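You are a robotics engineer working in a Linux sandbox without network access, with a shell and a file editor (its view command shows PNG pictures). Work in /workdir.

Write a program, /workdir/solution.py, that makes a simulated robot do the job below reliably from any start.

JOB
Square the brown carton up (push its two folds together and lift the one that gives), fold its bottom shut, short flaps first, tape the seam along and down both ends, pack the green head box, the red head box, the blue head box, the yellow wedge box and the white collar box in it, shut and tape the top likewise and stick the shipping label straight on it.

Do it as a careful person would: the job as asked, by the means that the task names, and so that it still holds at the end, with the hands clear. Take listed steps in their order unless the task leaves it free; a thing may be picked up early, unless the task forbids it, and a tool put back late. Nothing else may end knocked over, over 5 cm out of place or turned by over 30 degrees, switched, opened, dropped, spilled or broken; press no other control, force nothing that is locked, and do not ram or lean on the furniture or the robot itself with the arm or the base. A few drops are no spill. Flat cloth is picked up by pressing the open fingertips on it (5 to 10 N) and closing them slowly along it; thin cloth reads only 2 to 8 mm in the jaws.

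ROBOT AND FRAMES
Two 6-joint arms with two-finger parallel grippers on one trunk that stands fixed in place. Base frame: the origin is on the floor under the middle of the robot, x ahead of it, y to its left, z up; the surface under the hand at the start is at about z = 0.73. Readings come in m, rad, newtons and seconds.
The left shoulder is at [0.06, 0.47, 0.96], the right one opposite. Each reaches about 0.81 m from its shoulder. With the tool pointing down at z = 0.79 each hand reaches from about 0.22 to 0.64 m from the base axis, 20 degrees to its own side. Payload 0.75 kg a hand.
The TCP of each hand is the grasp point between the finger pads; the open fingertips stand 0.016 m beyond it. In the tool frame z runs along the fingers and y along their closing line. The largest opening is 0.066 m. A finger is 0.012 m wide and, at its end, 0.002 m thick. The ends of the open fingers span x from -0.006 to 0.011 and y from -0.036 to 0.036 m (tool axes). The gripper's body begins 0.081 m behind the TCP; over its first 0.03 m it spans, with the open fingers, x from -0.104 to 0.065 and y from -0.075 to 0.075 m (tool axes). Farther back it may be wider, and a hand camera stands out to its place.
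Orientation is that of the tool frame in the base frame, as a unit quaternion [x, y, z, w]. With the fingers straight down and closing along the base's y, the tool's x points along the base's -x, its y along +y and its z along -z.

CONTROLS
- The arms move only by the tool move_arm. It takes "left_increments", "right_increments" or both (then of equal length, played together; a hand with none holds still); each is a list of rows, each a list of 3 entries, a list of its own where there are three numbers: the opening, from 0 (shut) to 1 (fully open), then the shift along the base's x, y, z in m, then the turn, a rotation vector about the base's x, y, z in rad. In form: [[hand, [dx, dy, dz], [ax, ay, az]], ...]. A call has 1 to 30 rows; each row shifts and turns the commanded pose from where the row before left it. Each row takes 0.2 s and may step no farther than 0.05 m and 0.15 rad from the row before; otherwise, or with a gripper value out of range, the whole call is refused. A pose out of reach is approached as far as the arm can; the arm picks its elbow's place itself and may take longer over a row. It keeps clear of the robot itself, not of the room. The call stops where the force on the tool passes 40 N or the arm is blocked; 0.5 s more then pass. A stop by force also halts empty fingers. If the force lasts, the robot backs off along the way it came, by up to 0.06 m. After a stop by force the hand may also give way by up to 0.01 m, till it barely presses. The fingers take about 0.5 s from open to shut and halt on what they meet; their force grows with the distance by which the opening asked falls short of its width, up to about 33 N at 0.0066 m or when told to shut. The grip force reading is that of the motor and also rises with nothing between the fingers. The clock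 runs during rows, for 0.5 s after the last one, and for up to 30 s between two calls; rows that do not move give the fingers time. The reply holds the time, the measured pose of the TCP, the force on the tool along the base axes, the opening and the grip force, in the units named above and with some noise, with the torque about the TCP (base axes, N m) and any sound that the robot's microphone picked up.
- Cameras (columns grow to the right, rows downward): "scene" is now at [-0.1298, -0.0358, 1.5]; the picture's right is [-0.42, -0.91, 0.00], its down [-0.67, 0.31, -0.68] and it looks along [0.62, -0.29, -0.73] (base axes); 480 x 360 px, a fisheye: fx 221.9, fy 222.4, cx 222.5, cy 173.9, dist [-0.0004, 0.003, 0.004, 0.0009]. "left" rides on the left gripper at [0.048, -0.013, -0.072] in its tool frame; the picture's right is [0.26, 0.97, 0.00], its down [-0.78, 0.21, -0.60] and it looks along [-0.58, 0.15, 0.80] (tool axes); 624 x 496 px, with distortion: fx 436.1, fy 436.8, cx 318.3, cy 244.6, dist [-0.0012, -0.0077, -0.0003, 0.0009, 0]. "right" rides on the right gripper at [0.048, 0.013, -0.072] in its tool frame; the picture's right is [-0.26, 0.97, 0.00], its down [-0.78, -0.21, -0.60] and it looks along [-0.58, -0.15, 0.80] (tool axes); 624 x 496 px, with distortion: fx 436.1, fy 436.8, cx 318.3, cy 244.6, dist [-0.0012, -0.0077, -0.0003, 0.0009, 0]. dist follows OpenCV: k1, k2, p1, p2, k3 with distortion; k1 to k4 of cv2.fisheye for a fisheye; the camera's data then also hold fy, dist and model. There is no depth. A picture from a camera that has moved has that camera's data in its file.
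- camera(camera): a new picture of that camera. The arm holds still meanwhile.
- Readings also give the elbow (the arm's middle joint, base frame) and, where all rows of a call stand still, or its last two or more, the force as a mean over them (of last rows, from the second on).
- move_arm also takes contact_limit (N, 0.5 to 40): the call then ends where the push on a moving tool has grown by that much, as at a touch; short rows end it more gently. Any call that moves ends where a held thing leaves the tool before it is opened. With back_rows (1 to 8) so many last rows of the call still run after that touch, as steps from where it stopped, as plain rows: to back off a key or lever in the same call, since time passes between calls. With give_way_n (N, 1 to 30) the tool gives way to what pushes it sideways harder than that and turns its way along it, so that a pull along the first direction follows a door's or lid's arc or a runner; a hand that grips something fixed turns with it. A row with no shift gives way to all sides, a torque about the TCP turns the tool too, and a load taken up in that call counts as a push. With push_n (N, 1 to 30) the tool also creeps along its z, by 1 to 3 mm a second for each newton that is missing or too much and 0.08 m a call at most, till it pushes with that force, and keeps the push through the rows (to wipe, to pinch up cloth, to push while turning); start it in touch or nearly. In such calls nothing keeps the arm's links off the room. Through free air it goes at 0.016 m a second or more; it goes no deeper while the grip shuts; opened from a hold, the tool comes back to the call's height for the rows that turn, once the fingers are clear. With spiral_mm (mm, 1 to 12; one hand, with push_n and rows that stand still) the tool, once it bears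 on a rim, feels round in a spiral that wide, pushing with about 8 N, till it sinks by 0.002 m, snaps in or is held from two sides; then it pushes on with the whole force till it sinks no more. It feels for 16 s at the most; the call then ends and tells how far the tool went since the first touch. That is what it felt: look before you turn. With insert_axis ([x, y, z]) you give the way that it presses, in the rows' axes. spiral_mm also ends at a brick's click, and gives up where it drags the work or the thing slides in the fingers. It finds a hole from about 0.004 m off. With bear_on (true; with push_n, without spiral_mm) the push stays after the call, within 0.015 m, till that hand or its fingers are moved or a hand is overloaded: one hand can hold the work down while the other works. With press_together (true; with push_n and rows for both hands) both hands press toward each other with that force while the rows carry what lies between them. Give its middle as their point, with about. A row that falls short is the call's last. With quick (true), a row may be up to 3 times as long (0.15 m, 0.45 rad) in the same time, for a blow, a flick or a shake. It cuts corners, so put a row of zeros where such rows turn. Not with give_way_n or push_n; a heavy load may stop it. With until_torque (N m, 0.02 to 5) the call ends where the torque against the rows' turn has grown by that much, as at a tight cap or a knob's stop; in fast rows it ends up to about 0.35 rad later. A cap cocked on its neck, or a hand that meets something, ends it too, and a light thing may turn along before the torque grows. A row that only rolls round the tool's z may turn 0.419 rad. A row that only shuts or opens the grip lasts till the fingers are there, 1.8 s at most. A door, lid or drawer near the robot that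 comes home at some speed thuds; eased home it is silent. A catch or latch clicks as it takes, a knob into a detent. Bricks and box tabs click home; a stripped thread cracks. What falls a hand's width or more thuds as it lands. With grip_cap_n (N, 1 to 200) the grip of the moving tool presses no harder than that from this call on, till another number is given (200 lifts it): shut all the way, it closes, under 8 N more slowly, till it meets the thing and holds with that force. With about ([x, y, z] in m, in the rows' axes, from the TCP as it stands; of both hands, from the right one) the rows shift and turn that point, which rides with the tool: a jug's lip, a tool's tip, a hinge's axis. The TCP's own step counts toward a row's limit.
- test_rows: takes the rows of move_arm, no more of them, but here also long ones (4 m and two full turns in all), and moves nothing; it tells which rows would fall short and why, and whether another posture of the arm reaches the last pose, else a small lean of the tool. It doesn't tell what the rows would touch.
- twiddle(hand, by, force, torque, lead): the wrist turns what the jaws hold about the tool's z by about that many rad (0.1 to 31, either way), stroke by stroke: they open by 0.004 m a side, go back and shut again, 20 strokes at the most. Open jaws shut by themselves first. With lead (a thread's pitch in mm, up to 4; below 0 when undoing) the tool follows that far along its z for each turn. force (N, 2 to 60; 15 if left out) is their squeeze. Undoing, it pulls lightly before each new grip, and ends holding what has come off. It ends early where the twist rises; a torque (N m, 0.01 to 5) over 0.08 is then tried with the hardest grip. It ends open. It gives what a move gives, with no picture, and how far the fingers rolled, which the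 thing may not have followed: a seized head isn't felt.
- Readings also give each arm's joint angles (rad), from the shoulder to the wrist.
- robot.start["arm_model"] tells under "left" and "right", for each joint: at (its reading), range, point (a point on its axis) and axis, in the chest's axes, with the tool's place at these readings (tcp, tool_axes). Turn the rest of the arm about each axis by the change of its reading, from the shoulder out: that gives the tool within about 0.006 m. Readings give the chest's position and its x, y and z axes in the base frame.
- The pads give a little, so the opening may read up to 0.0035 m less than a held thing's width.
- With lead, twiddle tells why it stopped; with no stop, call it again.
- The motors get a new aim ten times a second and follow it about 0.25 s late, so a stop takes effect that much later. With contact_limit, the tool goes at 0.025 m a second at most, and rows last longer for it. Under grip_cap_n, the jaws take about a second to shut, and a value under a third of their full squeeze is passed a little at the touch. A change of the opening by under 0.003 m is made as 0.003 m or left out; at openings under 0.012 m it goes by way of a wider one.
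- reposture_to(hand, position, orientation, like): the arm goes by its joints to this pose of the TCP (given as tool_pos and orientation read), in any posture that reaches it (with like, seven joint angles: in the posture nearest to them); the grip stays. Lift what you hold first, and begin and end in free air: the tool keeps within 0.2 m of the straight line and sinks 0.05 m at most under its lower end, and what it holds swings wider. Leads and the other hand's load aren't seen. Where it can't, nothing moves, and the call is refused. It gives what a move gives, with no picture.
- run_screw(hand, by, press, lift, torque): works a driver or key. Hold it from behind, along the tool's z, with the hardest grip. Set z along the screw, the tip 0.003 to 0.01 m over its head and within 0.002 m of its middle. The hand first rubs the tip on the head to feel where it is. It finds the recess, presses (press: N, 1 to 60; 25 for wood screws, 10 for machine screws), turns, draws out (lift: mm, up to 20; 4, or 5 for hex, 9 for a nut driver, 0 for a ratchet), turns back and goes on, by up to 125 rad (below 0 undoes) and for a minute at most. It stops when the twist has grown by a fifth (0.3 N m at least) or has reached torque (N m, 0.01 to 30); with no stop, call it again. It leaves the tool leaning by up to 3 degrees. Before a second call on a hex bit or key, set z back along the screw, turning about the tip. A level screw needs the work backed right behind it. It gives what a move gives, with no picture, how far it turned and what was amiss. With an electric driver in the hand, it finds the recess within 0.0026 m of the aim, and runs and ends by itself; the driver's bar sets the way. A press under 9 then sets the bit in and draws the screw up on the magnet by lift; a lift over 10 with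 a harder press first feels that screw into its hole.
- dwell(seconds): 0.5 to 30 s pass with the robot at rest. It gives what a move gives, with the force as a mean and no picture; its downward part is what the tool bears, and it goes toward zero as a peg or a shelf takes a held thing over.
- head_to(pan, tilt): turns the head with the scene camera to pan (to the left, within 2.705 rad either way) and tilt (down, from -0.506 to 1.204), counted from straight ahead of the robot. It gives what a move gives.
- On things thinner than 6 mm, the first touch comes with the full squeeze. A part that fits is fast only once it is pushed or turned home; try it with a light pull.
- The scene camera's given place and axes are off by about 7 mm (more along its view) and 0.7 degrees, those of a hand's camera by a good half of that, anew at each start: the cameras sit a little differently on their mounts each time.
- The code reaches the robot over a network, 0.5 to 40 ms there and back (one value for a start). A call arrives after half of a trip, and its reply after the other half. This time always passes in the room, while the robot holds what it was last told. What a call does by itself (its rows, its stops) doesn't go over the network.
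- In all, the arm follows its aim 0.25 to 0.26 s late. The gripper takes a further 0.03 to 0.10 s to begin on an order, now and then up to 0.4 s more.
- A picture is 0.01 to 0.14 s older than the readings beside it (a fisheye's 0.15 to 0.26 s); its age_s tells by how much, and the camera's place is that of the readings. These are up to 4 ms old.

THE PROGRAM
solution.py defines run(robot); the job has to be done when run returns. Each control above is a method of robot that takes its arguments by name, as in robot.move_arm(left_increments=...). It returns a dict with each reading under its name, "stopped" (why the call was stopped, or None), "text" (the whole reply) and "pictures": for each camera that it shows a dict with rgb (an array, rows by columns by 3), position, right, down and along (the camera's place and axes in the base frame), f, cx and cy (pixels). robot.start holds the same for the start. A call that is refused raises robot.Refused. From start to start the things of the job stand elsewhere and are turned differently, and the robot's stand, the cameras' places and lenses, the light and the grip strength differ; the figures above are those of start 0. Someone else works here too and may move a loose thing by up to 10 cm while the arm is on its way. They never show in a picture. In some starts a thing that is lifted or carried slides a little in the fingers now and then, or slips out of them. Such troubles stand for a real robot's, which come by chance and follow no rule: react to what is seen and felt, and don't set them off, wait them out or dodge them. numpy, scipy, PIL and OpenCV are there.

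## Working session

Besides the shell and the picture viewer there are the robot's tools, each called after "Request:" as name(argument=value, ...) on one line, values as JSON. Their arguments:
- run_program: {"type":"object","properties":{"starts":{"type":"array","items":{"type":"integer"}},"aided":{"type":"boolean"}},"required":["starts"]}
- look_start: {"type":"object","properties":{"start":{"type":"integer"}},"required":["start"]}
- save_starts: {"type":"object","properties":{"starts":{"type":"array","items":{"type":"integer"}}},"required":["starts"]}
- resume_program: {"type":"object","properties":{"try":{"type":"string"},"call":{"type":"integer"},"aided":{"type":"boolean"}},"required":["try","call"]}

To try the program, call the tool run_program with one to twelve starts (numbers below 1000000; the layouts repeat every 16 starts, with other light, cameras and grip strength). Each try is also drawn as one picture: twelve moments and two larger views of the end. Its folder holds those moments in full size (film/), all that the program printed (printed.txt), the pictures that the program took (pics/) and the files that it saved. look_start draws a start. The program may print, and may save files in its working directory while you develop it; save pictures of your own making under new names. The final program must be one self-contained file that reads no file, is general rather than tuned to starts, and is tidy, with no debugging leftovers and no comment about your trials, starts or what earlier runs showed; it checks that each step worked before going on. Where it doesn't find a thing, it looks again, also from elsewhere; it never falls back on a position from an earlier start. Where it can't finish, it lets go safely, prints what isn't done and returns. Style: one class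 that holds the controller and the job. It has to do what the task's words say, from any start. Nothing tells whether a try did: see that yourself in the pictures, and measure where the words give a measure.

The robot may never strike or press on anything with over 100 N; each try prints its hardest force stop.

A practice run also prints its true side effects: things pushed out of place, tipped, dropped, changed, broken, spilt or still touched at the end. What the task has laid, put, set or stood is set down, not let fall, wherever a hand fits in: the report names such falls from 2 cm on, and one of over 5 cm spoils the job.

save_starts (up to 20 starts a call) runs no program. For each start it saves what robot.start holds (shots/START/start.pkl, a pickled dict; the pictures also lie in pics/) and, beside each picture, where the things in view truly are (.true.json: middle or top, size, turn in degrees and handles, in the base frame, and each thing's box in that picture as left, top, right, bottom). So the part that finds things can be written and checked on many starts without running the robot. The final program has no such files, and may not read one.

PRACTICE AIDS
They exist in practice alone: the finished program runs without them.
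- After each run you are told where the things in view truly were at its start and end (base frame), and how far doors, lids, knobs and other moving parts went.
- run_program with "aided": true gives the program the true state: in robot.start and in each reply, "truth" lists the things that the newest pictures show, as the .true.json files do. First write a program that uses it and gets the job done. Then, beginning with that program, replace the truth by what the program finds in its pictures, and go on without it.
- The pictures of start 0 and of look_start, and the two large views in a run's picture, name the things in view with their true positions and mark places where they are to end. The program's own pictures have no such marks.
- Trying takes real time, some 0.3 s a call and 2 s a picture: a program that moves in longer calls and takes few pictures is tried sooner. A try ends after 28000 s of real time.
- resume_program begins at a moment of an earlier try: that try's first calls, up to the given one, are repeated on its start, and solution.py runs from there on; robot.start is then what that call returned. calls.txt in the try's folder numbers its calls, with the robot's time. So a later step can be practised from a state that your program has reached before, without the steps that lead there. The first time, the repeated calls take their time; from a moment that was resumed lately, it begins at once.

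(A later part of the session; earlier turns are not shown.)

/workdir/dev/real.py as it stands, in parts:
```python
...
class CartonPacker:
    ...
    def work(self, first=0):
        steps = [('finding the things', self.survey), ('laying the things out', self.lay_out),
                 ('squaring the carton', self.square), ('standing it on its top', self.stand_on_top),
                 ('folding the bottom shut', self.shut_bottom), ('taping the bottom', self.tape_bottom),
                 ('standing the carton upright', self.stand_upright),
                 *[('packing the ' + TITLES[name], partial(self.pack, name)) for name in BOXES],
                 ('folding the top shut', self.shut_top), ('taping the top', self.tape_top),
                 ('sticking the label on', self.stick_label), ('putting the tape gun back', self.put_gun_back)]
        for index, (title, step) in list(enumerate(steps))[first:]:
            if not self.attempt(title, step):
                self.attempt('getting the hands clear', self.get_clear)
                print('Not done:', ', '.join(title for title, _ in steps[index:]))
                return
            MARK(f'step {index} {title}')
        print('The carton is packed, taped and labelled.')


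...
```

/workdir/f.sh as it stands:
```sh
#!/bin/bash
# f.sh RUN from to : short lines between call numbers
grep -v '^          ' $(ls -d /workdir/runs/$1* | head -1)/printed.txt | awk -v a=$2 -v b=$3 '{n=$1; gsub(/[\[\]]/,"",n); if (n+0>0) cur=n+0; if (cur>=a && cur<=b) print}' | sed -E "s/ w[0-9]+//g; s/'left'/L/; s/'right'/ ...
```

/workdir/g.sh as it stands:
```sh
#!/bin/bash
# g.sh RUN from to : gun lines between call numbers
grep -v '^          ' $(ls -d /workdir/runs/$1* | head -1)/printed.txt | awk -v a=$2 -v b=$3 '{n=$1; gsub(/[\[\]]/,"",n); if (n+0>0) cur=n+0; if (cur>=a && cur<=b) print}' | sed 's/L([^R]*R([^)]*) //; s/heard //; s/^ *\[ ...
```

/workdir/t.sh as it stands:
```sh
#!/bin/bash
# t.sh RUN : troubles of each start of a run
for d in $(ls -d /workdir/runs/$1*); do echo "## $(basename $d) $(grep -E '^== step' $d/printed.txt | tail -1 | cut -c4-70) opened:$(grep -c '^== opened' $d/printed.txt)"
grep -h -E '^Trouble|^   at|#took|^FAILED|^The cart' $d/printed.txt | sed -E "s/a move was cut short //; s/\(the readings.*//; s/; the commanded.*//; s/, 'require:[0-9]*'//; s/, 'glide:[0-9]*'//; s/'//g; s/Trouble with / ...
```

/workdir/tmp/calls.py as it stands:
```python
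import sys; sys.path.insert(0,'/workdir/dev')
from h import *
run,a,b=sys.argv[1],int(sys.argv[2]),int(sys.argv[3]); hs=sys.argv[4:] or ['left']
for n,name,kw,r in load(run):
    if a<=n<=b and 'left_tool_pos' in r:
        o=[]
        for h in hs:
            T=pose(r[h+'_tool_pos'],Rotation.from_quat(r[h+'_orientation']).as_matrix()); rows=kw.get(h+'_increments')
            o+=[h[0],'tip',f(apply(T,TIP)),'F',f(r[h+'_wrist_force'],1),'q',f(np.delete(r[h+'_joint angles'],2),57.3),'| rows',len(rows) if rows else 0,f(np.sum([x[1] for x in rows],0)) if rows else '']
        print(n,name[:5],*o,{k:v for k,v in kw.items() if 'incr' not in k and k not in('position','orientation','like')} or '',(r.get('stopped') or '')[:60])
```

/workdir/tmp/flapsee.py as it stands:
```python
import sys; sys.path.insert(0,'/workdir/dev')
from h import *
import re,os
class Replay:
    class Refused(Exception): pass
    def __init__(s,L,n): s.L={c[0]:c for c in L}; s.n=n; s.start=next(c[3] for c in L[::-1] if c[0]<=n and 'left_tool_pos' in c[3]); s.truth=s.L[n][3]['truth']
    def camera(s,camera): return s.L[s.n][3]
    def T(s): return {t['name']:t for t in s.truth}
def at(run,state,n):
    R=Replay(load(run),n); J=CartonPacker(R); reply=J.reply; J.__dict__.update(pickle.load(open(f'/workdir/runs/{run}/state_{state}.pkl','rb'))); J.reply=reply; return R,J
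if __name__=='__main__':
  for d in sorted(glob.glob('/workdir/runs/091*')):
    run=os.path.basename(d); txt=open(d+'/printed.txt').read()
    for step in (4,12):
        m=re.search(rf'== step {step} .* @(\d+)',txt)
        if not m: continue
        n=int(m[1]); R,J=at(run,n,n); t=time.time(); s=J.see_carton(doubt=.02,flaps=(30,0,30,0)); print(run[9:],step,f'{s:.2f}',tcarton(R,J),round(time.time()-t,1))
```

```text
truly, at the start (base frame, m): brown carton middle [0.394, -0.142, 0.732], turned -110.0 degrees; green head box middle [0.35, 0.132, 0.745], turned 152.0 degrees; brown carton inside top [0.355, -0.127, 0.808], turned -110.0 degrees; red head box middle [0.233, 0.079, 0.746], turned 100.0 degrees; blue head box middle [0.433, 0.043, 0.747], turned -9.0 degrees; yellow wedge box middle [0.398, 0.31, 0.745], turned -114.0 degrees; white collar box middle [0.583, 0.162, 0.744], turned -91.0 degrees; shipping label middle [0.571, -0.014, 0.805], turned -126.0 degrees; brown carton left wall middle [0.406, -0.108, 0.738], turned to 2.0 degrees (shut 90.0, open 0.0); brown carton front bottom flap middle [0.313, -0.113, 0.732], turned to 0.0 degrees (shut 90.0, open 0.0); brown carton left bottom flap middle [0.329, -0.081, 0.738], turned to 0.0 degrees (shut 90.0, open 0.0); brown carton back wall middle [0.344, -0.283, 0.741], turned to 178.0 degrees (shut 90.0, open 0.0); brown carton left top flap middle [0.484, -0.136, 0.738], turned to 0.0 degrees (shut 90.0, open 0.0); brown carton front top flap middle [0.476, -0.171, 0.732], turned to 0.0 degrees (shut 90.0, open 0.0); brown carton back bottom flap middle [0.263, -0.254, 0.741], turned to 0.0 degrees (shut 90.0, open 0.0); brown carton back top flap middle [0.425, -0.312, 0.741], turned to 0.0 degrees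 (shut 90.0, open 0.0)
truly, at the end (base frame, m): brown carton middle [0.373, -0.217, 0.78], turned -79.0 degrees; shipping label middle [0.33, -0.232, 0.83], turned -170.0 degrees; red tape gun middle [0.441, -0.57, 0.759], turned -8.0 degrees
truly, parts that move: brown carton left wall turns from 90 (shut) to 0 (open) degrees: 2 at the start, 2 to 135.1 on the way, 87.5 at the end; brown carton front bottom flap turns from 90 (shut) to 0 (open) degrees: 0 at the start, -6.6 to 90.5 on the way, 90 at the end; brown carton left bottom flap turns from 90 (shut) to 0 (open) degrees: 0 at the start, 0 to 158.5 on the way, 89.7 at the end; brown carton back wall turns from 90 (shut) to 0 (open) degrees: 178 at the start, 45 to 178 on the way, 92.5 at the end; brown carton left top flap turns from 90 (shut) to 0 (open) degrees: 0 at the start, 0 to 101.7 on the way, 90 at the end; brown carton front top flap turns from 90 (shut) to 0 (open) degrees: 0 at the start, -61.9 to 90.6 on the way, 90.3 at the end; brown carton back bottom flap turns from 90 (shut) to 0 (open) degrees: 0 at the start, 0 to 90.5 on the way, 90 at the end; brown carton back top flap turns from 90 (shut) to 0 (open) degrees: 0 at the start, -63.1 to 90.5 on the way, 90 at the end
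                                                                                                                                                                                                                                                                                                                                                                                                                                                                                                                                                                                                                                                                                                                                                                                                                                                                                                                                                                                                                                                                                                                                                                                                                                                                                                                                                                                                                                                                                                                                                                                                                                                                                                                                                                                                                                                                                                                                                                                                                                                                                                                                                                                                                                                                                                                                                                                                                                                                                                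                                                                                                  .

start 60: the program ran to its end; ended at 1159 s after 642 calls; force stops 0; side effects: none; picture: runs/098_start60/film.png
truly, at the start (base frame, m): brown carton middle [0.355, -0.14, 0.732], turned -90.0 degrees; green head box middle [0.278, 0.0, 0.745], turned -12.0 degrees; brown carton inside top [0.313, -0.14, 0.808], turned -90.0 degrees; red head box middle [0.368, 0.174, 0.746], turned 99.0 degrees; blue head box middle [0.568, 0.139, 0.747], turned 100.0 degrees; yellow wedge box middle [0.274, 0.204, 0.745], turned 20.0 degrees; white collar box middle [0.412, 0.286, 0.744], turned 45.0 degrees; shipping label middle [0.585, -0.045, 0.805], turned -90.0 degrees; brown carton left wall middle [0.355, -0.105, 0.738], turned to 2.0 degrees (shut 90.0, open 0.0); brown carton left bottom flap middle [0.273, -0.105, 0.738], turned to 0.0 degrees (shut 90.0, open 0.0); brown carton front bottom flap middle [0.269, -0.14, 0.732], turned to 0.0 degrees (shut 90.0, open 0.0); brown carton left top flap middle [0.437, -0.105, 0.738], turned to 0.0 degrees (shut 90.0, open 0.0); brown carton front top flap middle [0.441, -0.14, 0.732], turned to 0.0 degrees (shut 90.0, open 0.0); brown carton back wall middle [0.355, -0.29, 0.741], turned to 178.0 degrees (shut 90.0, open 0.0); brown carton back bottom flap middle [0.269, -0.29, 0.741], turned to 0.0 degrees (shut 90.0, open 0.0); brown carton back top flap middle [0.441, -0.29, 0.741], turned to 0.0 degrees (shut 90.0, open 0.0)
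truly, at the end (base frame, m): brown carton middle [0.372, -0.226, 0.78], turned -81.0 degrees; shipping label middle [0.326, -0.233, 0.83], turned 10.0 degrees; red tape gun middle [0.424, -0.559, 0.759], turned 10.0 degrees
truly, parts that move: brown carton left wall turns from 90 (shut) to 0 (open) degrees: 2 at the start, 2 to 135.1 on the way, 87.7 at the end; brown carton left bottom flap turns from 90 (shut) to 0 (open) degrees: 0 at the start, 0 to 158.5 on the way, 89.7 at the end; brown carton front bottom flap turns from 90 (shut) to 0 (open) degrees: 0 at the start, -6.9 to 90.5 on the way, 90 at the end; brown carton left top flap turns from 90 (shut) to 0 (open) degrees: 0 at the start, 0 to 99.8 on the way, 90 at the end; brown carton front top flap turns from 90 (shut) to 0 (open) degrees: 0 at the start, -59.3 to 90.6 on the way, 90.3 at the end; brown carton back wall turns from 90 (shut) to 0 (open) degrees: 178 at the start, 45 to 178 on the way, 92.3 at the end; brown carton back bottom flap turns from 90 (shut) to 0 (open) degrees: 0 at the start, 0 to 90.5 on the way, 90 at the end; brown carton back top flap turns from 90 (shut) to 0 (open) degrees: 0 at the start, -66.1 to 90.4 on the way, 90 at the end
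                                                                                                                                                                                                                                                                                                                                                                                                                                                                                                                                                                                                                                                                                                                                                                                                                                                                                                                                                                                                                                                                                                                                                                                                                                                                                                                                                                                                                                                                                                                                                                                                                                                                                                                                                                                                                                                                                                                                                                                                                                                                                                                                                                                                                                                                                                                                                                                                                                                                                                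                                                                                                  .

start 62: the program ran to its end; ended at 628 s after 344 calls; force stops 0; side effects: none; picture: runs/098_start62/film.png
truly, at the start (base frame, m): brown carton middle [0.38, -0.224, 0.732], turned -92.0 degrees; green head box middle [0.263, -0.078, 0.745], turned -140.0 degrees; brown carton inside top [0.338, -0.223, 0.808], turned -92.0 degrees; red head box middle [0.374, 0.037, 0.746], turned -33.0 degrees; blue head box middle [0.284, 0.162, 0.747], turned -77.0 degrees; yellow wedge box middle [0.55, -0.235, 0.745], turned 149.0 degrees; white collar box middle [0.525, -0.018, 0.744], turned -154.0 degrees; shipping label middle [0.624, -0.118, 0.805], turned -89.0 degrees; brown carton back wall middle [0.376, -0.374, 0.741], turned to 178.0 degrees (shut 90.0, open 0.0); brown carton back top flap middle [0.462, -0.376, 0.741], turned to 0.0 degrees (shut 90.0, open 0.0); brown carton back bottom flap middle [0.29, -0.371, 0.741], turned to 0.0 degrees (shut 90.0, open 0.0); brown carton front top flap middle [0.467, -0.226, 0.732], turned to 0.0 degrees (shut 90.0, open 0.0); brown carton left wall middle [0.381, -0.189, 0.738], turned to 2.0 degrees (shut 90.0, open 0.0); brown carton left bottom flap middle [0.299, -0.187, 0.738], turned to 0.0 degrees (shut 90.0, open 0.0); brown carton left top flap middle [0.464, -0.191, 0.738], turned to 0.0 degrees (shut 90.0, open 0.0); brown carton front bottom flap middle [0.294, -0.222, 0.732], turned to 0.0 degrees (shut 90.0, open 0.0)
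truly, at the end (base frame, m): brown carton middle [0.289, -0.094, 0.854], turned -114.0 degrees; brown carton inside top [0.359, -0.126, 0.896], turned -114.0 degrees; yellow wedge box middle [0.551, -0.24, 0.745], turned -150.0 degrees; shipping label middle [0.624, -0.118, 0.805], turned -89.0 degrees; red tape gun middle [0.25, -0.648, 0.757], turned 92.0 degrees
truly, parts that move: brown carton back wall turns from 90 (shut) to 0 (open) degrees: 178 at the start, 45 to 178 on the way, 92.6 at the end; brown carton back top flap turns from 90 (shut) to 0 (open) degrees: 0 at the start, -0.3 to 4.3 on the way, 1.4 at the end; brown carton back bottom flap turns from 90 (shut) to 0 (open) degrees: 0 at the start, -1 to 90.5 on the way, 53.3 at the end; brown carton front top flap turns from 90 (shut) to 0 (open) degrees: 0 at the start, -0.5 to 4.6 on the way, 0.5 at the end; brown carton left wall turns from 90 (shut) to 0 (open) degrees: 2 at the start, 2 to 135 on the way, 87.4 at the end; brown carton left bottom flap turns from 90 (shut) to 0 (open) degrees: 0 at the start, 0 to 157.8 on the way, 95.7 at the end; brown carton left top flap turns from 90 (shut) to 0 (open) degrees: 0 at the start, 0 to 0 on the way, 0 at the end; brown carton front bottom flap turns from 90 (shut) to 0 (open) degrees: 0 at the start, -5.9 to 90.5 on the way, 53.3 at the end
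                                                                                                                                                                                                                                                                                                                                                                                                                                                                                                                                                                                                                                                                                                                                                                                                                                                                                                                                                                                                                                                                                                                                                                                                                                                                                                                                                                                                                                                                                                                                                                                                                                                                                                                                                                                                                                                                                                                                                                                                                                                                                                                                                                                                                                                                                                                                                                                                                                                                                                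                                                                                                  .

start 63: the program ran to its end; ended at 861 s after 484 calls; force stops 0; side effects: none; picture: runs/098_start63/film.png
truly, at the start (base frame, m): green head box middle [0.388, 0.061, 0.745], turned -172.0 degrees; brown carton inside top [0.294, -0.103, 0.808], turned -92.0 degrees; red head box middle [0.276, 0.172, 0.746], turned 170.0 degrees; blue head box middle [0.382, 0.269, 0.747], turned -6.0 degrees; yellow wedge box middle [0.412, 0.146, 0.745], turned 132.0 degrees; white collar box middle [0.524, -0.172, 0.744], turned 42.0 degrees; shipping label middle [0.618, 0.073, 0.805], turned -64.0 degrees; brown carton left top flap middle [0.42, -0.072, 0.738], turned to 0.0 degrees (shut 90.0, open 0.0); brown carton left wall middle [0.337, -0.069, 0.738], turned to 2.0 degrees (shut 90.0, open 0.0); brown carton left bottom flap middle [0.255, -0.066, 0.738], turned to 0.0 degrees (shut 90.0, open 0.0); brown carton front bottom flap middle [0.25, -0.101, 0.732], turned to 0.0 degrees (shut 90.0, open 0.0); brown carton back wall middle [0.33, -0.254, 0.741], turned to 178.0 degrees (shut 90.0, open 0.0); brown carton front top flap middle [0.422, -0.108, 0.732], turned to 0.0 degrees (shut 90.0, open 0.0); label feeder middle [0.641, 0.085, 0.767], turned -64.0 degrees; brown carton back bottom flap middle [0.244, -0.251, 0.741], turned to 0.0 degrees (shut 90.0, open 0.0); brown carton back top flap middle [0.417, -0.257, 0.741], turned to 0.0 degrees (shut 90.0, open 0.0)
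truly, at the end (base frame, m): brown carton middle [0.402, -0.062, 0.885], turned -85.0 degrees; yellow wedge box middle [0.458, 0.161, 0.745], turned 120.0 degrees
truly, parts that move: brown carton left top flap turns from 90 (shut) to 0 (open) degrees: 0 at the start, -0.4 to 1.2 on the way, 1.2 at the end; brown carton left wall turns from 90 (shut) to 0 (open) degrees: 2 at the start, 2 to 135 on the way, 87.4 at the end; brown carton left bottom flap turns from 90 (shut) to 0 (open) degrees: 0 at the start, 0 to 157.5 on the way, 93.6 at the end; brown carton front bottom flap turns from 90 (shut) to 0 (open) degrees: 0 at the start, -9.1 to 31.3 on the way, 13.1 at the end; brown carton back wall turns from 90 (shut) to 0 (open) degrees: 178 at the start, 45 to 178 on the way, 92.6 at the end; brown carton front top flap turns from 90 (shut) to 0 (open) degrees: 0 at the start, -10.4 to 6.7 on the way, 1.5 at the end; brown carton back bottom flap turns from 90 (shut) to 0 (open) degrees: 0 at the start, 0 to 90.5 on the way, 51.6 at the end; brown carton back top flap turns from 90 (shut) to 0 (open) degrees: 0 at the start, 0 to 19 on the way, 7.4 at the end
                                                                                                                                                                                                                                                                                                                                                                                                                                                                                                                                                                                                                                                                                                                                                                                                                                                                                                                                                                                                                                                                                                                                                                                                                                                        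                                                                                                                                                                                                                                                                                                                                                                                                                                                                                                                                                                                                                                                                                                                                                                                                                                                                                                                                                                                                                                                                                                                                                                                                                                                                                                                                          .
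```

```bash
cd /workdir && N=9 W=175 ./t.sh 098 | sed -E 's/folding the/f./; s/(shut_bottom|shut_flaps|tape_bottom|tape_top|seal|lay_out|clear_work_area|free_up|<genexpr>):[0-9]*,//g; s/stopped in row [0-9]* //'
```

```text
## 098_start48 step 15 putting the tape gun back @588 t=1072.3 real=1938 opened:2
#took [1,1,1,1,1,1] [1,1,1] 0
#took [1,1,1,1,1,0] [0,0,1] 0
#took [1,1,1,1,1,1] [1,1,1] 0
The carton is packed,taped and labelled.
## 098_start49 step 15 putting the tape gun back @816 t=1466.5 real=2310 opened:2
! f. bottom shut: the long flaps do not stay folded at 210 [shut_flaps:1605]
! f. bottom shut: the long flaps do not stay folded at 262 [shut_flaps:1605]
! f. bottom shut: ((left hand): force at 41 N at 297 [fold_long_flap:1585,bend:1525]
! f. bottom shut: the long flaps do not stay folded at 353 [shut_flaps:1605]
! taping the bottom: ((right hand): the held thing left the tool at 424 [take_gun:1661]
#took [1,1,1,1,1,1] [1,1,1] 0
! packing the green box: ((left hand): the held thing left the tool at 535 [pack:1806,pick:1151]
! packing the green box: ((left hand): the held thing left the tool at 556 [pack:1806,pick:1151]
#took [1,1,1,1,1,1] [0,1,1] 0
## 098_start50 step 3 standing it on its top @154 t=261.1 real=403 opened:2
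! f. bottom shut: the long flaps do not stay folded at 228 [shut_flaps:1605]
! f. bottom shut: the right hand was stopped on its way (right hand SHORT) at 241 [carry:1424,go:840,send:860]
! f. bottom shut: the right hand was stopped on its way (right hand SHORT) at 257 [carry:1424,go:840,send:860]
! f. bottom shut: the left hand cannot reach [0.44 0.08 0.86] at 269 [carry:1424,go:821]
! f. bottom shut: the left hand cannot reach [0.44 0.08 0.86] at 276 [carry:1424,go:821]
## 098_start52 step 3 standing it on its top @153 t=275.3 real=449 opened:2
! f. bottom shut: the long flaps do not stay folded at 217 [shut_flaps:1605]
! f. bottom shut: ((left hand): force at 41 N at 260 [fold_long_flap:1585,bend:1525]
! f. bottom shut: the long flaps do not stay folded at 315 [shut_flaps:1605]
! f. bottom shut: the long flaps do not stay folded at 357 [shut_flaps:1605]
! f. bottom shut: the long flaps do not stay folded at 411 [shut_flaps:1605]
## 098_start53 step 15 putting the tape gun back @580 t=1071.6 real=1846 opened:2
! taping the bottom: ((right hand): the held thing left the tool at 232 [take_gun:1661]
#took [1,1,1,1,1,1] [1,1,0] 0
#took [1,1,1,1,1,1] [1,0,1] 1
The carton is packed,taped and labelled.
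## 098_start54 step 12 f. top shut @582 t=1028.1 real=1649 opened:2
! taping the bottom: the right hand was stopped on its way ((right hand): the held thing left the tool at 262 [tape:1732,go:840,sen
#took [1,1,1,1,1,1] [1,1,0] 0
! packing the green box: the left hand was stopped on its way ((left hand): the held thing left the tool at 366 [pack:1811,go:840,send:860]
! packing the yellow box: the left hand was stopped on its way ((left hand): the held thing left the tool at 451 [pack:1811,go:840,send:860]
! packing the yellow box: ((left hand): the held thing left the tool at 487 [pack:1806,pick:1151]
! taping the top: the carton cannot be pushed at 593 [nudge:1462]
! taping the top: the carton cannot be pushed at 605 [nudge:1462]
! taping the top: the carton cannot be pushed at 617 [nudge:1462]
! taping the top: the carton cannot be pushed at 624 [nudge:1462]
## 098_start55 step 3 standing it on its top @170 t=283.6 real=476 opened:2
! f. bottom shut: the long flaps do not stay folded at 239 [shut_flaps:1605]
! f. bottom shut: the right hand was stopped on its way (right hand SHORT) at 252 [carry:1424,go:840,send:860]
! f. bottom shut: the right hand was stopped on its way (right hand SHORT) at 268 [carry:1424,go:840,send:860]
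! f. bottom shut: the right hand was stopped on its way (right hand SHORT) at 284 [carry:1424,go:840,send:860]
! f. bottom shut: the right hand was stopped on its way (right hand SHORT) at 300 [carry:1424,go:840,send:860]
## 098_start56 step 12 f. top shut @658 t=1122.0 real=1779 opened:2
! f. bottom shut: the long flaps do not stay folded at 262 [shut_flaps:1605]
! f. bottom shut: ((left hand): force at 41 N at 305 [fold_long_flap:1585,bend:1525]
! f. bottom shut: ((left hand): force at 42 N at 354 [fold_long_flap:1585,bend:1525]
#took [1,1,1,1,1,1] [1,1,1] 0
! packing the blue box: the left hand was stopped on its way ((left hand): the arm was blocked at 544 [pack:1811,go:840,send:860]
#took [1,1,0,1,1,1] [1,1,1] 1
#took [1,1,0,1,1,0] [0,0,0] 0
! taping the top: the tape did not take at 788 [seal:1971]
#took [1,1,0,0,1,1] [1,1,1] 1
## 098_start58 step 15 putting the tape gun back @781 t=1369.9 real=2319 opened:2
! f. bottom shut: the long flaps do not stay folded at 235 [shut_flaps:1605]
! f. bottom shut: ((left hand): force at 40 N at 277 [fold_long_flap:1585,bend:1525]
! f. bottom shut: ((left hand): force at 41 N at 323 [fold_long_flap:1585,bend:1525]
#took [1,1,1,1,1,0] [0,1,0] 0
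#took [1,1,1,1,1,1] [1,1,0] 0
#took [1,1,1,1,1,1] [0,1,1] 1
The carton is packed,taped and labelled.
## 098_start60 step 15 putting the tape gun back @635 t=1134.6 real=1918 opened:4
#took [1,1,1,1,1,1] [1,1,1] 0
#took [1,1,1,1,1,1] [1,1,1] 1
The carton is packed,taped and labelled.
## 098_start62 step 4 f. bottom shut @251 t=435.5 real=689 opened:2
! taping the bottom: ((right hand): the held thing left the tool at 279 [tape:1741,roll:1715]
! taping the bottom: the left hand cannot reach [ 0.27 -0.05 0.98] at 298 [take_stock:2060,seek:978,go:821]
! taping the bottom: the left hand cannot reach [ 0.27 -0.05 0.98] at 310 [take_stock:2060,seek:978,go:821]
! taping the bottom: the left hand cannot reach [ 0.27 -0.05 0.98] at 322 [take_stock:2060,seek:978,go:821]
! taping the bottom: the left hand cannot reach [ 0.27 -0.05 0.98] at 334 [take_stock:2060,seek:978,go:821]
## 098_start63 step 3 standing it on its top @197 t=331.8 real=553 opened:3
! f. bottom shut: the long flaps do not stay folded at 265 [shut_flaps:1605]
! f. bottom shut: the long flaps do not stay folded at 319 [shut_flaps:1605]
! f. bottom shut: the long flaps do not stay folded at 372 [shut_flaps:1605]
! f. bottom shut: the long flaps do not stay folded at 421 [shut_flaps:1605]
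! f. bottom shut: the long flaps do not stay folded at 472 [shut_flaps:1605]
```

```bash
cd /workdir && cat > fl.sh <<'E'
#!/bin/bash
# fl.sh RUN [pattern]: first folding, flap by flap
for d in $(ls -d /workdir/runs/$1*); do echo -n "${d##*start}: "; awk '/== step 3/{f=1} f&&/\{/{print} /^Trouble with fold|== step 4/{if(f)exit}' $d/printed.txt | sed -E "s/^[0-9]+ //; s/L\(.*true//; s/ err.*//; s/'left'/L/; s/'right'/R/; s/: //g; s/ t0//; s/ b\[/[/; s/[{}]//g; s/ c[0-9]+//; s/, R[0-9]*//" | tail -${N:-10} | awk '{printf "%s|", $0} END{print ""}' | sed 's/ 85[34] / /g; s/ (/(/g'; done
E
chmod +x fl.sh; N=9 ./fl.sh 098_start4; N=9 ./fl.sh 098_start5[0235]; W=170 ./f.sh 098_start50 200 228
```

```text
48: R20(318 -80 856 h97 t2)[18 97 -1 96]|R52(311 -81 h99)[50 97 -1 96]|R75(312 -81 h100)[81 97 -1 96]|R90(312 -81 h100)[90 97 -1 96]|L20(317 -80 h100)[90 97 23 96]|L52(318 -80 h100)[90 97 64 96]|L75(314 -80 h100)[90 97 80 96]|L90(314 -80 h100)[90 97 90 96]|L45(314 -81 h100)[58 97 56 96]|
49: R20(308 -72 855 h95 t1)[18 97 -1 96]|R52(303 -72 h98)[58 97 -1 96]|R75(329 -76 h98)[83 97 -1 96]|R90(331 -78 h98)[90 97 -1 96]|L20(333 -78 h98)[90 97 7 96]|L52(335 -77 h98)[90 97 26 96]|L75(338 -77 h98)[90 97 33 96]|L90(340 -77 h98)[90 97 33 96]|L45(370 -70 h90)[53 96 17 96]|
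50: R20(314 -88 856 h96 t1)[19 97 -1 96]|R52(310 -89 h96)[57 97 -1 95]|R75(323 -94 h97)[82 97 -1 95]|R90(325 -96 h97)[90 97 -1 95]|L20(328 -95 h97)[90 97 9 95]|L52(332 -95 h97 t1)[90 97 30 95]|L75(346 -94 852 h97 t1)[90 97 29 95]|L90(347 -94 851 h97 t1)[90 97 33 95]|L45(386 -78 858 h95 t2)[53 96 22 95]|
52: R20(316 -82 856 h90 t1)[21 96 -1 96]|R52(309 -84 h94)[61 96 -1 96]|R75(327 -90 h95)[84 96 -1 96]|R90(328 -92 h94)[90 96 -1 96]|L20(330 -93 h94)[90 96 10 96]|L52(331 -92 h94)[90 96 32 96]|L75(342 -92 h94)[90 96 34 96]|L90(347 -93 852 h94)[90 96 32 96]|L45(384 -78 h88)[53 96 16 96]|
53: R20(323 -75 856 h93 t2)[21 96 -1 96]|R52(313 -78 h98)[45 96 -1 96]|R75(312 -76 h98)[82 96 -1 96]|R90(312 -77 h98)[90 96 -1 96]|L20(313 -76 h99)[90 96 26 96]|L52(313 -76 h99)[90 96 69 96]|L75(311 -77 h99)[90 96 84 96]|L90(311 -77 h99)[90 96 90 96]|L45(306 -74 h99)[65 96 65 96]|
55: R20(321 -79 855 h92 t1)[18 91 1 95]|R52(326 -81 h95)[67 91 1 95]|R75(329 -81 h95)[81 91 1 95]|R90(333 -86 h95)[90 91 1 95]|L20(336 -86 h95)[90 91 10 95]|L52(338 -86 h95)[90 91 32 95]|L75(349 -86 852 h95 t1)[90 91 32 95]|L90(355 -85 851 h94 t1)[90 91 32 95]|L45(387 -68 861 h92 t4)[53 91 22 95]|
201 {R20} L(235 -105 879) e(-2 -0 -3) F(-5 -6 -3) R(383 -60 946) e(0 -2 0) F(2 -3 1) | true(314 -88 856 h96 c88 t1) b[19 97 -1 96] est c93 [0 92 0 92]
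204 {R52} L(233 -106 880) e(-4 -1 -2) F(-6 -3 -2) R(354 -64 930) e(-2 1 -3) F(7 -0 7) | true(310 -89 854 h96 c87 t0) b[57 97 -1 95] est c93 [0 92 0 92]
207 {R75} L(244 -103 880) e(7 2 -2) F(0 -6 -1) R(342 -67 916) e(-4 1 -2) F(-2 -1 2) | true(323 -94 854 h97 c87 t0) b[82 97 -1 95] est c93 [0 92 0 92]
208 {R90} L(241 -104 880) e(4 1 -2) F(0 -5 -2) R(343 -68 910) e(-1 1 4) F(-4 -0 16) | true(325 -96 854 h97 c87 t0) b[90 97 -1 95] est c93 [0 92 0 92]
214 {L20} L(248 -109 945) e(-2 -1 -1) F(-4 -2 -0) R(346 -67 909) e(2 1 3) F(-0 3 15) | true(328 -95 854 h97 c87 t0) b[90 97 9 95] est c93 [53 92 0 92]
217 {L52} L(272 -103 932) e(-4 -2 -1) F(-8 2 6) R(350 -67 909) e(6 1 3) F(1 4 13) | true(332 -95 854 h97 c87 t1) b[90 97 30 95] est c93 [53 92 0 92]
220 {L75} L(276 -102 913) e(-10 -3 -5) F(-10 -2 11) R(357 -73 907) e(13 -4 1) F(6 4 14) | true(346 -94 852 h97 c87 t1) b[90 97 29 95] est c93 [53 92 0 92]
221 {L90} L(279 -103 913) e(-10 -5 6) F(-12 -1 26) R(357 -73 906) e(13 -5 1) F(5 4 12) | true(347 -94 851 h97 c87 t1) b[90 97 33 95] est c93 [53 92 0 92]
223 {L45, R45} L(314 -80 917) e(41 21 -19) F(0 -1 -3) R(359 -65 932) e(-1 -1 -4) F(4 3 -1) | true(386 -78 858 h95 c88 t2) b[53 96 22 95] est c93 [53 92 53 92]
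225 see 0.95 true(306 -76 867 h81 c87 t16) b[53 ? 14 95] est c94 [53 92 53 92]
228 see 0.93 true(324 -49 854 h54 c87 t0) b[53 96 15 95] est c91 [55 92 14 92]
228 see 0.93 true(324 -49 854 h54 c87 t0) b[53 96 15 95] est c91 [55 92 14 92]
228 see 0.93 true(324 -49 854 h54 c87 t0) b[53 96 15 95] est c91 [53 92 14 92]
Trouble with folding the bottom shutthe long flaps do not stay folded
 at 228 ['shut_bottom:1980', 'shut_flaps:1605', 'require:575']
```

```bash
cd /workdir && W=170 ./f.sh 098_start54 555 600 | grep -v heard | cut -c1-165; cat tmp/nud.py; grep -h "#nudge" runs/098*/printed.txt | tr '\n' ';'
```

```text
555 see 0.95 true(280 -74 780 h95 c88 t0) t[? 97 -37 107] est c90 [-31 92 -36 92]
559 {R20} L(248 2 819) e(2 3 -3) F(0 1 7) R(341 -36 869) e(-3 1 -3) F(6 4 -0) | true(280 -74 780 h95 c88 t0) t[28 97 -37 108] est c90 [-31 92 -36 92]
560 {R52} L(245 -0 819) e(-1 1 -2) F(-1 1 4) R(321 -70 862) e(0 4 3) F(7 6 5) | true(271 -79 780 h91 c88 t0) t[43 97 -37 107] est c90 [-31 92 -36 92]
561 {R75} L(245 -0 819) e(-1 1 -2) F(0 -1 4) R(311 -73 843) e(-0 1 -1) F(1 2 8) | true(271 -79 780 h91 c88 t0) t[76 97 -37 107] est c90 [-31 92 -36 92]
562 {R90} L(245 -0 819) e(-1 1 -2) F(-1 -0 4) R(308 -73 834) e(0 1 2) F(-2 2 19) | true(271 -79 780 h91 c88 t0) t[91 97 -37 107] est c90 [-31 92 -36 92]
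564 see 0.94 true(270 -79 780 h91 c88 t0) t[90 97 -37 90] est c90 [53 92 -36 92]
570 {L20} L(198 -117 869) e(1 2 -3) F(-0 -2 3) R(308 -73 835) e(0 1 3) F(-1 0 19) | true(270 -79 780 h91 c88 t0) t[90 97 22 90] est c90 [53 92 -36 92]
573 {L52} L(206 -83 856) e(-15 -1 -3) F(-11 5 2) R(308 -73 834) e(1 1 2) F(-2 1 20) | true(271 -79 780 h91 c88 t0) t[90 97 35 90] est c90 [53 92 -36 92]
574 {L75} L(236 -81 843) e(4 1 -0) F(-4 -1 7) R(308 -73 834) e(0 1 2) F(0 4 19) | true(271 -79 780 h91 c88 t0) t[90 97 81 90] est c90 [53 92 -36 92]
575 {L90} L(238 -82 837) e(3 -0 5) F(-6 12 24) R(308 -74 834) e(1 1 2) F(-0 0 20) | true(271 -79 780 h91 c88 t0) t[90 97 90 90] est c90 [53 92 -36 92]
577 {L45, R45} L(243 -81 856) e(25 8 -7) F(-1 0 -0) R(303 -73 853) e(-8 -1 -10) F(2 3 -1) | true(270 -79 780 h91 c87 t0) t[67 97 68 89] est c90 [53 92 53 92]
579 see 0.89 true(271 -79 780 h91 c87 t0) t[53 97 53 89] est c90 [53 92 53 92]
582 see 0.81 true(271 -79 780 h91 c87 t0) t[53 97 53 89] est c90 [53 92 52 92]
582 see 0.80 true(271 -79 780 h91 c87 t0) t[53 97 53 89] est c90 [52 92 52 92]
582 see 0.81 true(271 -79 780 h91 c87 t0) t[53 97 53 89] est c90 [53 92 53 92]
== step 12 folding the top shut @582 t=1028.1 real=1649
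#nudge left 50 2
588 see 0.90 true(271 -90 780 h91 c87 t0) t[53 ? 53 89] est c90 [53 92 53 92]
#nudge left 42 2
593 see 0.90 true(273 -106 780 h93 c87 t0) t[53 ? 53 89] est c90 [53 92 53 92]
#nudge left 50 1
Trouble with taping the topthe carton cannot be pushed
 at 593 ['tape_top:2004', 'nudge:1462', 'require:575']
595 see 0.90 true(273 -106 780 h93 c87 t0) t[53 97 53 89] est c90 [53 92 53 92]
597 see 0.90 true(349 -22 780 h0 c90 t0) t[? ? ? ?] est c90 [53 92 53 92]
600 see 0.82 true(273 -106 780 h93 c87 t0) t[53 ? 53 89] est c90 [53 92 52 92]
600 see 0.81 true(273 -106 780 h93 c87 t0) t[53 ? 53 89] est c90 [53 92 52 92]
600 see 0.82 true(273 -106 780 h93 c87 t0) t[53 ? 53 89] est c90 [53 92 53 92]
#nudge left 42 2
from flapsee import *
R,J=at('096_start19',419,419); J.offsets={h:np.zeros(6) for h in HANDS}
def why(hand,fr,push=None,op=JAW):
    q=solve(hand,fr)
    if q is None: return 'none'
    a=q if push is None else J.order(hand,q,push)
    return f'{margin(a)-.06:.2f},{a[4]-.25:.2f},{30*(clearance(hand,a,op,BODY)-BODY_ROOM):.2f}'
for pl in [(.276,-.083,89),(.28,-.105,93),(.28,-.14,95),(.285,-.18,98),(.297,-.075,92),(.29,-.22,102)]:
    print(pl)
    for hand,tw,tilt,z in [('left',180,50,.05),('left',180,50,.07),('left',180,60,.07),('left',180,40,.07),('left',180,70,.07),('right',180,28,.05),('right',180,22,.07)]:
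        fr=lambda out:flat(pl)@tip_at((LENGTH/2+out,0,z),aim(tw,tilt))
        print('  ',hand,tilt,z,why(hand,fr(.035)),why(hand,fr(.008),flat(pl)[:3,0]*-5),end=';')
    print()
L={c[0]:c for c in load('096_start16')}
for n in (471,472,473,474,475,476,523,524,525):
    c=L[n]; r=c[3]; print(n,c[1],[k[:5] for k in c[2]],*[(np.round(r[h+'_tool_pos'],3),np.round(r[h+'_wrist_force']),np.round(r[h+'_joint angles'],2)) for h in HANDS if any(h in k for k in c[2]) or c[2].get('hand')==h])
print(np.round([np.r_[r[1],r[2]] for r in L[474][2]['left_increments'][:6]],3))
#nudge left 50 9;#nudge right 28 11;#nudge left 50 9;#nudge right 28 11;#nudge left 50 9;#nudge right 28 11;#nudge right 28 11;#nudge left 50 2;#nudge left 42 2;#nudge left 50 1;#nudge left 42 2;#nudge left 50 1;#nudge left 42 2;#nudge left 50 1;#nudge left 50 1;#nudge left 50 1;#nudge left 50 7;#nudge right 28 11;#nudge right 28 11;#nudge left 50 8;#nudge right 28 11;#nudge left 50 9;#nudge right 28 11;
```

```bash
cd /workdir && ./g.sh 098_start56 658 725 | cut -c1-175
```

```text
658 see 0.84 true(275 -84 780 h91 c88 t0) t[53 97 53 89] err(-0 7 -0 h-0) est c90 [52 92 51 92]
658 see 0.88 true(275 -84 780 h91 c88 t0) t[53 97 53 89] err(-0 1 -0 h-0) est c90 [52 92 51 92]
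658 see 0.84 true(275 -84 780 h91 c88 t0) t[53 97 53 89] err(-0 7 -0 h-1) est c90 [53 92 53 92]
== step 12 folding the top shut @658 t=1122.0 real=1779
#nudge left 50 7
#gap -8 204 ['nudge:1463', 'park:1063']
664 see 0.89 true(283 -173 780 h97 c88 t0) t[53 97 53 89] err(-0 5 -0 h0) est c90 [53 92 53 92]
#nudge right 28 11
673 see 0.90 true(296 -238 780 h100 c88 t0) t[53 97 53 89] err(-1 2 -0 h4) est c90 [53 92 53 92]
== nudged @673 t=1159.9 real=1820
676 refind gun right True 342 -653 1 err 6,5,1
682 gripped e(-3 2 -2) F(-3 2 1) w22 | roller(-493 -184 -69) psi-90 ax(-0 -0 100) est-true(11 9 -86) held(56 2 -5 a1 -10 2)
684 swung e(0 -1 -1) F(1 -1 -7) w22 | roller(-498 -215 -62) psi-19 ax(-8 -47 88) est-true(5 -5 4) held(50 3 -2 a0 -38 1)
== gun @685 t=1182.1 real=1845
#gap -49 28 ['seal:1968', 'tape:1732']
689 see 0.86 true(296 -238 780 h100 c88 t0) t[53 97 53 89] err(3 5 0 h-1) est c90 [51 92 52 92]
689 see gun roller(-148 -20 79) psi-8 ax(-13 99 3) est-true(9 -2 4) held(45 -0 -7 a0 -39 -1) in hand -6 0 -2 0 -29 1
694 (-.144 -.045, -8) 0 e(13 5 41) F(0 -0 -2) w22 | roller(-142 -8 -7) psi-9 ax(0 100 5) est-true(8 -1 4) held(44 -0 -7 a-3 -39 0)
698 (-.126 -.039, -6) 9 e(-4 12 1) F(-0 -7 -6) w23 | roller(-126 -2 -43) psi-11 ax(-5 100 0) est-true(24 -3 6) held(43 3 -7 a-0 -39 -7) rip, snap, rip
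699 (-.126 -.022, -6) 9 e(-4 14 0) F(1 -4 -8) w24 | roller(-124 -9 -27) psi-11 ax(-2 100 -3) est-true(25 4 6) held(43 3 -7 a-3 -40 -7)
700 (-.126 -.022, -6) 12 e(-4 14 2) F(2 -5 -7) w24 | roller(-125 -9 -25) psi-12 ax(-4 100 -3) est-true(28 3 7) held(43 4 -7 a-2 -40 -8) rip
701 (-.126 -.008, -6) 9 e(-5 15 2) F(0 -2 -7) w24 | roller(-125 -6 -12) psi-12 ax(-8 100 -2) est-true(31 0 7) held(43 3 -7 a0 -40 -10)
702 (-.126 -.008, -6) 12 e(-5 16 4) F(1 -3 -6) w25 | roller(-126 -6 -10) psi-13 ax(-8 100 -2) est-true(33 0 7) held(44 4 -7 a-0 -40 -10) rip
703 (-.127 .008, -5) 4 e(-3 9 1) F(-0 2 -7) w23 | roller(-126 -19 1) psi-9 ax(-2 100 -9) est-true(18 14 8) held(41 2 -8 a-1 -44 -4)
704 (-.084 .026, 2) 0 e(-1 2 2) F(-1 -3 -5) w23 | roller(-94 -22 18) psi-3 ax(-2 99 -10) est-true(18 13 10) held(40 1 -8 a-1 -44 -4)
708 (-.084 .016, 2) 9 e(6 -2 11) F(3 -1 21) w22 | roller(-94 -22 17) psi-1 ax(4 100 -7) est-true(11 5 10) held(40 -0 -9 a-3 -41 -1)
709 (-.084 .016, 2) 12 e(6 -2 11) F(2 -1 27) w22 | roller(-94 -24 16) psi-1 ax(10 99 -7) est-true(11 5 11) held(39 -1 -9 a-6 -41 -0)
710 (-.084 .016, 2) 13 e(6 -3 11) F(2 -1 26) w22 | roller(-93 -24 17) psi-1 ax(9 99 -7) est-true(9 4 11) held(39 -1 -9 a-5 -41 0)
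711 (-.01 .016, 6) 8 e(3 -4 3) F(-1 -4 12) w23 | roller(1 -1 15) psi9 ax(-2 100 2) est-true(-8 -11 5) held(41 -0 -8 a3 -37 3) snap, rip
717 (.108 .016, 0) 8 e(4 -5 3) F(-1 -3 11) w23 | roller(117 -3 14) psi3 ax(-1 100 4) est-true(-9 -9 5) held(40 -0 -6 a4 -37 3) rip rip, rip
718 (.136 -.006, -57) 0 e(2 -3 1) F(-1 -10 -4) w22 | roller(134 8 -10) psi-56 ax(7 100 2) est-true(4 -1 5) held(41 -1 -3 a-1 -38 3)
719 (.135 -.006, -57) 0 e(2 -2 -2) F(1 6 -4) w22 | roller(132 9 -11) psi-57 ax(6 100 3) est-true(4 -2 4) held(42 -0 -2 a-1 -37 2)
722 (.127 -.006, -57) 8 e(4 -5 -2) F(0 12 -6) w24 | roller(131 -6 -23) psi-52 ax(2 100 -2) est-true(-6 -3 17) held(40 -2 -4 a-0 -37 8) rip
723 (.135 -.006, -57) 0 e(-1 -0 3) F(-0 -8 -3) w24 | roller(150 -6 -21) psi-50 ax(-2 100 -2) est-true(-9 -1 18) held(41 -1 -2 a0 -37 8)
724 (.135 -.017, -57) 0 e(-1 1 3) F(-0 -3 -3) w24 | roller(150 -6 -33) psi-50 ax(-2 100 -2) est-true(-9 -2 18) held(41 -1 -2 a0 -37 8)
```

```bash
cd /workdir && grep -h "(-0.144, -0.045" runs/098*/printed.txt | sed -E 's/.*R\(/R(/; s/ ax.*//' | paste - - ; python3 tmp/calls.py 098_start56 690 698 right 2>/dev/null; ./g.sh 098_start56 726 790 | cut -c1-150 | grep -v "(.135" | head -32
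```

```text
R(357 -370 1038) e(2 1 4) F(0 -1 -2) w22 | roller(-144 -11 -38) psi-9	R(336 -385 970) e(1 1 4) F(-0 -1 -2) w22 | roller(-142 -4 -38) psi-8
R(342 -385 974) e(2 2 3) F(0 -0 -2) w22 | roller(-144 -11 -40) psi-8	R(359 -367 1050) e(2 2 6) F(1 -0 -2) w22 | roller(-146 -11 -32) psi-10
R(350 -376 968) e(3 1 0) F(-0 1 -3) w22 | roller(-147 -4 -37) psi-11	R(358 -371 1038) e(2 0 4) F(1 -1 -2) w22 | roller(-144 -10 -42) psi-9
R(344 -378 962) e(2 2 3) F(-0 0 -3) w22 | roller(-141 -11 -43) psi-9	R(358 -373 1041) e(2 -1 5) F(0 -1 -2) w22 | roller(-143 -7 -40) psi-8
R(368 -362 1077) e(13 10 39) F(4 0 -2) w22 | roller(-135 -4 -4) psi-8	R(362 -373 1001) e(13 5 41) F(0 -0 -2) w22 | roller(-142 -8 -7) psi-9
R(365 -372 1012) e(14 6 43) F(0 -0 -2) w23 | roller(-142 -9 -0) psi-9	R(361 -377 996) e(15 6 40) F(1 -1 -1) w22 | roller(-140 -9 -7) psi-7
R(366 -357 1077) e(13 12 44) F(1 0 -2) w22 | roller(-129 -7 -1) psi-8	R(366 -361 1078) e(14 12 43) F(2 1 -3) w22 | roller(-129 -4 -2) psi-8
R(359 -364 1004) e(12 9 44) F(0 -1 -2) w22 | roller(-131 -3 -2) psi-8	R(352 -368 1049) e(2 3 5) F(0 -1 -2) w22 | roller(-138 -7 -36) psi-8
R(345 -378 972) e(2 2 6) F(1 -1 -2) w22 | roller(-138 -6 -35) psi-8	
690 move_ r tip 369 -383 1083 F 2 0 -3 q 19 -39 130 -8 41 -173 | rows 0   
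691 move_ r tip 369 -382 1083 F 3 1 -3 q 19 -39 130 -8 41 -173 | rows 0   
692 move_ r tip 369 -382 1083 F 2 -0 -4 q 19 -39 130 -8 41 -173 | rows 0   
693 move_ r tip 369 -382 1083 F 2 0 -2 q 19 -39 130 -8 41 -173 | rows 0   
694 move_ r tip 359 -381 996 F 0 -0 -2 q 28 -35 144 -34 31 -140 | rows 6 -8 6 -94  
695 move_ r tip 351 -387 967 F -0 -1 -2 q 32 -35 151 -53 28 -118 | rows 1 -10 -4 -31  
696 move_ r tip 348 -390 958 F 1 -0 -2 q 33 -34 153 -59 29 -110 | rows 1 -3 -3 -9  
697 move_ r tip 346 -391 956 F 1 -1 -4 q 34 -34 154 -62 29 -107 | rows 1 -0 -1 -2  
698 move_ r tip 342 -364 962 F -0 -7 -6 q 38 -34 153 -58 29 -105 | rows 6 -2 35 16  
726 (.127 -.017, -57) 8 e(7 -6 -4) F(-0 12 -5) w24 | roller(130 -7 -38) psi-51 ax(4 100 -2) est-true(-7 -3 19) held(39 -2 -4 a-0 -37 9) rip
729 (.127 -.029, -57) 8 e(7 -7 -6) F(0 12 -6) w24 | roller(131 -8 -53) psi-50 ax(6 100 -3) est-true(-10 -2 21) held(39 -2 -3 a-1 -37 10) snap, rip
#took [True, True, False, True, True, True] [True, True, True] True
731 (.15 .04, -20) 0 e(-2 1 -3) F(1 5 -5) w24 | roller(174 -8 27) psi-13 ax(-8 100 0) est-true(-19 -3 10) held(40 -1 -4 a1 -38 8)
737 see 0.88 true(296 -238 780 h100 c88 t0) t[90 97 90 ?] err(3 2 -0 h-0) est c90 [90 90 90 90] snap
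741 (-.144 -.045, -8) 0 e(14 6 43) F(0 -0 -2) w23 | roller(-142 -9 -0) psi-9 ax(0 100 5) est-true(5 -0 -2) held(41 -1 -8 a-2 -38 5)
745 (-.126 -.039, -6) 9 e(-3 10 -3) F(1 -4 -6) w22 | roller(-127 -0 -42) psi-11 ax(-3 100 2) est-true(22 -6 1) held(40 3 -8 a-0 -37 -3)
746 (-.126 -.039, -6) 12 e(-5 15 -2) F(1 -5 -7) w23 | roller(-126 -0 -42) psi-12 ax(-7 100 2) est-true(31 -5 2) held(40 4 -8 a1 -38 -6)
747 (-.126 -.039, -6) 13 e(-6 18 -1) F(0 -6 -6) w24 | roller(-125 -3 -41) psi-13 ax(-3 100 0) est-true(36 -3 2) held(39 4 -8 a-2 -38 -6) rip
748 (-.126 -.022, -6) 9 e(-6 16 -1) F(0 -0 -6) w23 | roller(-124 -13 -25) psi-13 ax(-2 100 -5) est-true(32 8 3) held(38 3 -8 a-3 -41 -5)
749 (-.126 -.022, -6) 12 e(-6 17 -1) F(1 -3 -6) w23 | roller(-126 -12 -24) psi-13 ax(-4 100 -5) est-true(35 8 3) held(39 4 -9 a-2 -41 -6)
750 (-.126 -.022, -6) 13 e(-6 17 0) F(0 -6 -6) w24 | roller(-126 -13 -23) psi-14 ax(-6 100 -5) est-true(37 8 3) held(39 5 -8 a-2 -41 -7) rip
751 (-.126 -.008, -6) 9 e(-6 16 -0) F(1 -2 -8) w23 | roller(-126 -16 -11) psi-13 ax(-4 100 -7) est-true(32 11 3) held(38 3 -9 a-3 -42 -5)
752 (-.126 -.008, -6) 12 e(-6 17 -0) F(0 -3 -6) w23 | roller(-124 -17 -10) psi-13 ax(-6 100 -7) est-true(33 12 3) held(39 4 -8 a-2 -42 -6)
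753 (-.126 -.008, -6) 13 e(-6 17 0) F(2 -5 -6) w24 | roller(-125 -16 -10) psi-13 ax(-3 100 -7) est-true(34 12 3) held(39 4 -8 a-3 -42 -6)
755 (-.084 .026, 2) 0 e(-1 -0 1) F(-0 -2 -4) w22 | roller(-110 -24 20) psi-7 ax(-2 99 -10) est-true(30 15 7) held(36 1 -9 a-2 -43 -4)
756 (-.084 .016, 2) 9 e(-3 -6 -15) F(1 -2 -2) w23 | roller(-127 -6 -8) psi-10 ax(0 100 -3) est-true(34 8 8) held(34 -0 -10 a-3 -42 -4)
757 (-.084 .016, 2) 12 e(-6 -7 -21) F(0 -2 -4) w23 | roller(-127 -6 -14) psi-10 ax(1 100 -5) est-true(33 15 8) held(34 -1 -10 a-4 -44 -3)
758 (-.084 .016, 2) 13 e(-7 -7 -22) F(1 -2 -1) w23 | roller(-127 -5 -15) psi-10 ax(2 100 -5) est-true(33 14 9) held(34 -0 -10 a-4 -43 -4)
759 (-.01 .016, 6) 8 e(3 -21 -17) F(2 -13 -6) w28 | roller(-128 4 -10) psi-22 ax(-18 98 7) est-true(82 -7 4) held(31 -1 -11 a5 -37 -20) rip
763 (.108 .016, 0) 8 e(1 -5 -2) F(-0 -4 7) w37 | roller(-64 7 19) psi-33 ax(-22 96 17) est-true(113 -18 -6) held(24 -2 -10 a3 -31 -27) rip
764 (.136 -.006, -57) 0 e(2 -1 7) F(-0 -9 -1) w22 | roller(62 25 16) psi-65 ax(5 100 7) est-true(26 -23 -14) held(26 -1 -7 a-0 -32 -2) rip
768 (.127 -.006, -57) 8 e(12 -9 -6) F(1 7 -2) w22 | roller(35 22 16) psi-69 ax(8 99 10) est-true(31 -33 -24) held(25 -1 -7 a-0 -29 -4)
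769 (.127 -.006, -57) 11 e(16 -14 -6) F(-1 1 -2) w22 | roller(30 20 17) psi-69 ax(10 99 9) est-true(30 -32 -24) held(25 -2 -8 a-1 -30 -4)
773 (.127 -.017, -57) 8 e(12 -11 -10) F(-1 6 -3) w23 | roller(26 22 17) psi-74 ax(8 99 10) est-true(38 -32 -38) held(25 -1 -8 a-2 -29 -9)
774 (.127 -.017, -57) 11 e(17 -16 -12) F(1 7 -3) w23 | roller(20 22 17) psi-74 ax(10 99 11) est-true(37 -34 -39) held(25 -1 -8 a-2 -29 -9)
777 (.127 -.029, -57) 8 e(12 -13 -9) F(0 3 -2) w24 | roller(21 28 17) psi-77 ax(11 98 14) est-true(41 -39 -49) held(25 -1 -8 a-1 -27 -12)
778 (.127 -.029, -57) 11 e(16 -16 -9) F(-0 9 -1) w24 | roller(17 29 17) psi-77 ax(13 98 14) est-true(40 -41 -49) held(25 -2 -8 a-1 -27 -11)
#took [True, True, False, True, True, False] [False, False, False] False
780 (.15 .04, -20) 0 e(-1 0 -11) F(2 6 -4) w22 | roller(87 -5 17) psi-23 ax(-20 98 2) est-true(19 -3 12) held(23 -1 -10 a2 -38 1) snap
#gap 63 -4 ['seal:1970', 'lay_gun:1674']
786 laid e(7 -2 12) F(1 0 0) w22 | roller(-457 -256 -81) psi51 ax(-2 -14 99) est-true(-16 23 -59) held(33 -1 -8 a-4 -19 3)
```

```bash
cd /workdir && for s in 48 49 53 54 56 58 60; do echo -n "$s: "; awk '/== step 5/{f=1} f&&/true\(/{print} /== step 12/{exit}' runs/098_start$s/printed.txt | sed -E "s/^([0-9]+) ([^ ]*) .*true\(([0-9]+) (-?[0-9]+) [0-9]+ h([0-9]+).*/\2 \3 \4 \5/; s/[{':]//g" | awk '$3<0&&$4>0{k=$2; if(p==""||(k-p)^2>5){printf "%s %s,%s,%s | ",$1,$2,$3,$4; p=k}} END{print ""}'; done
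```

```text
48: see 301,-229,102 | down 296,-77,91 | see 292,-77,91 | left 295,-80,95 | left 299,-85,94 | right 293,-91,91 | 
49: see 301,-230,102 | down 288,-76,94 | see 284,-77,94 | left 287,-77,97 | right 281,-81,94 | 
53: see 304,-229,101 | down 295,-76,93 | see 291,-75,92 | left 288,-78,94 | right 291,-76,94 | right 283,-81,90 | 
54: see 307,-228,102 | down 296,-72,91 | see 293,-73,91 | left 285,-69,97 | left 282,-76,94 | open 279,-76,95 | see 282,-75,96 | right 271,-79,91 | 
56: see 302,-233,102 | squeezed 305,-233,102 | down 295,-79,93 | see 290,-77,92 | left 285,-81,94 | open 282,-80,95 | right 275,-84,91 | 
58: see 305,-239,101 | down 299,-78,91 | see 296,-78,90 | left 293,-81,94 | open 290,-85,93 | right 279,-89,89 | 
60: see 298,-232,101 | down 293,-79,94 | open 290,-83,97 | right 284,-86,94 | 
```

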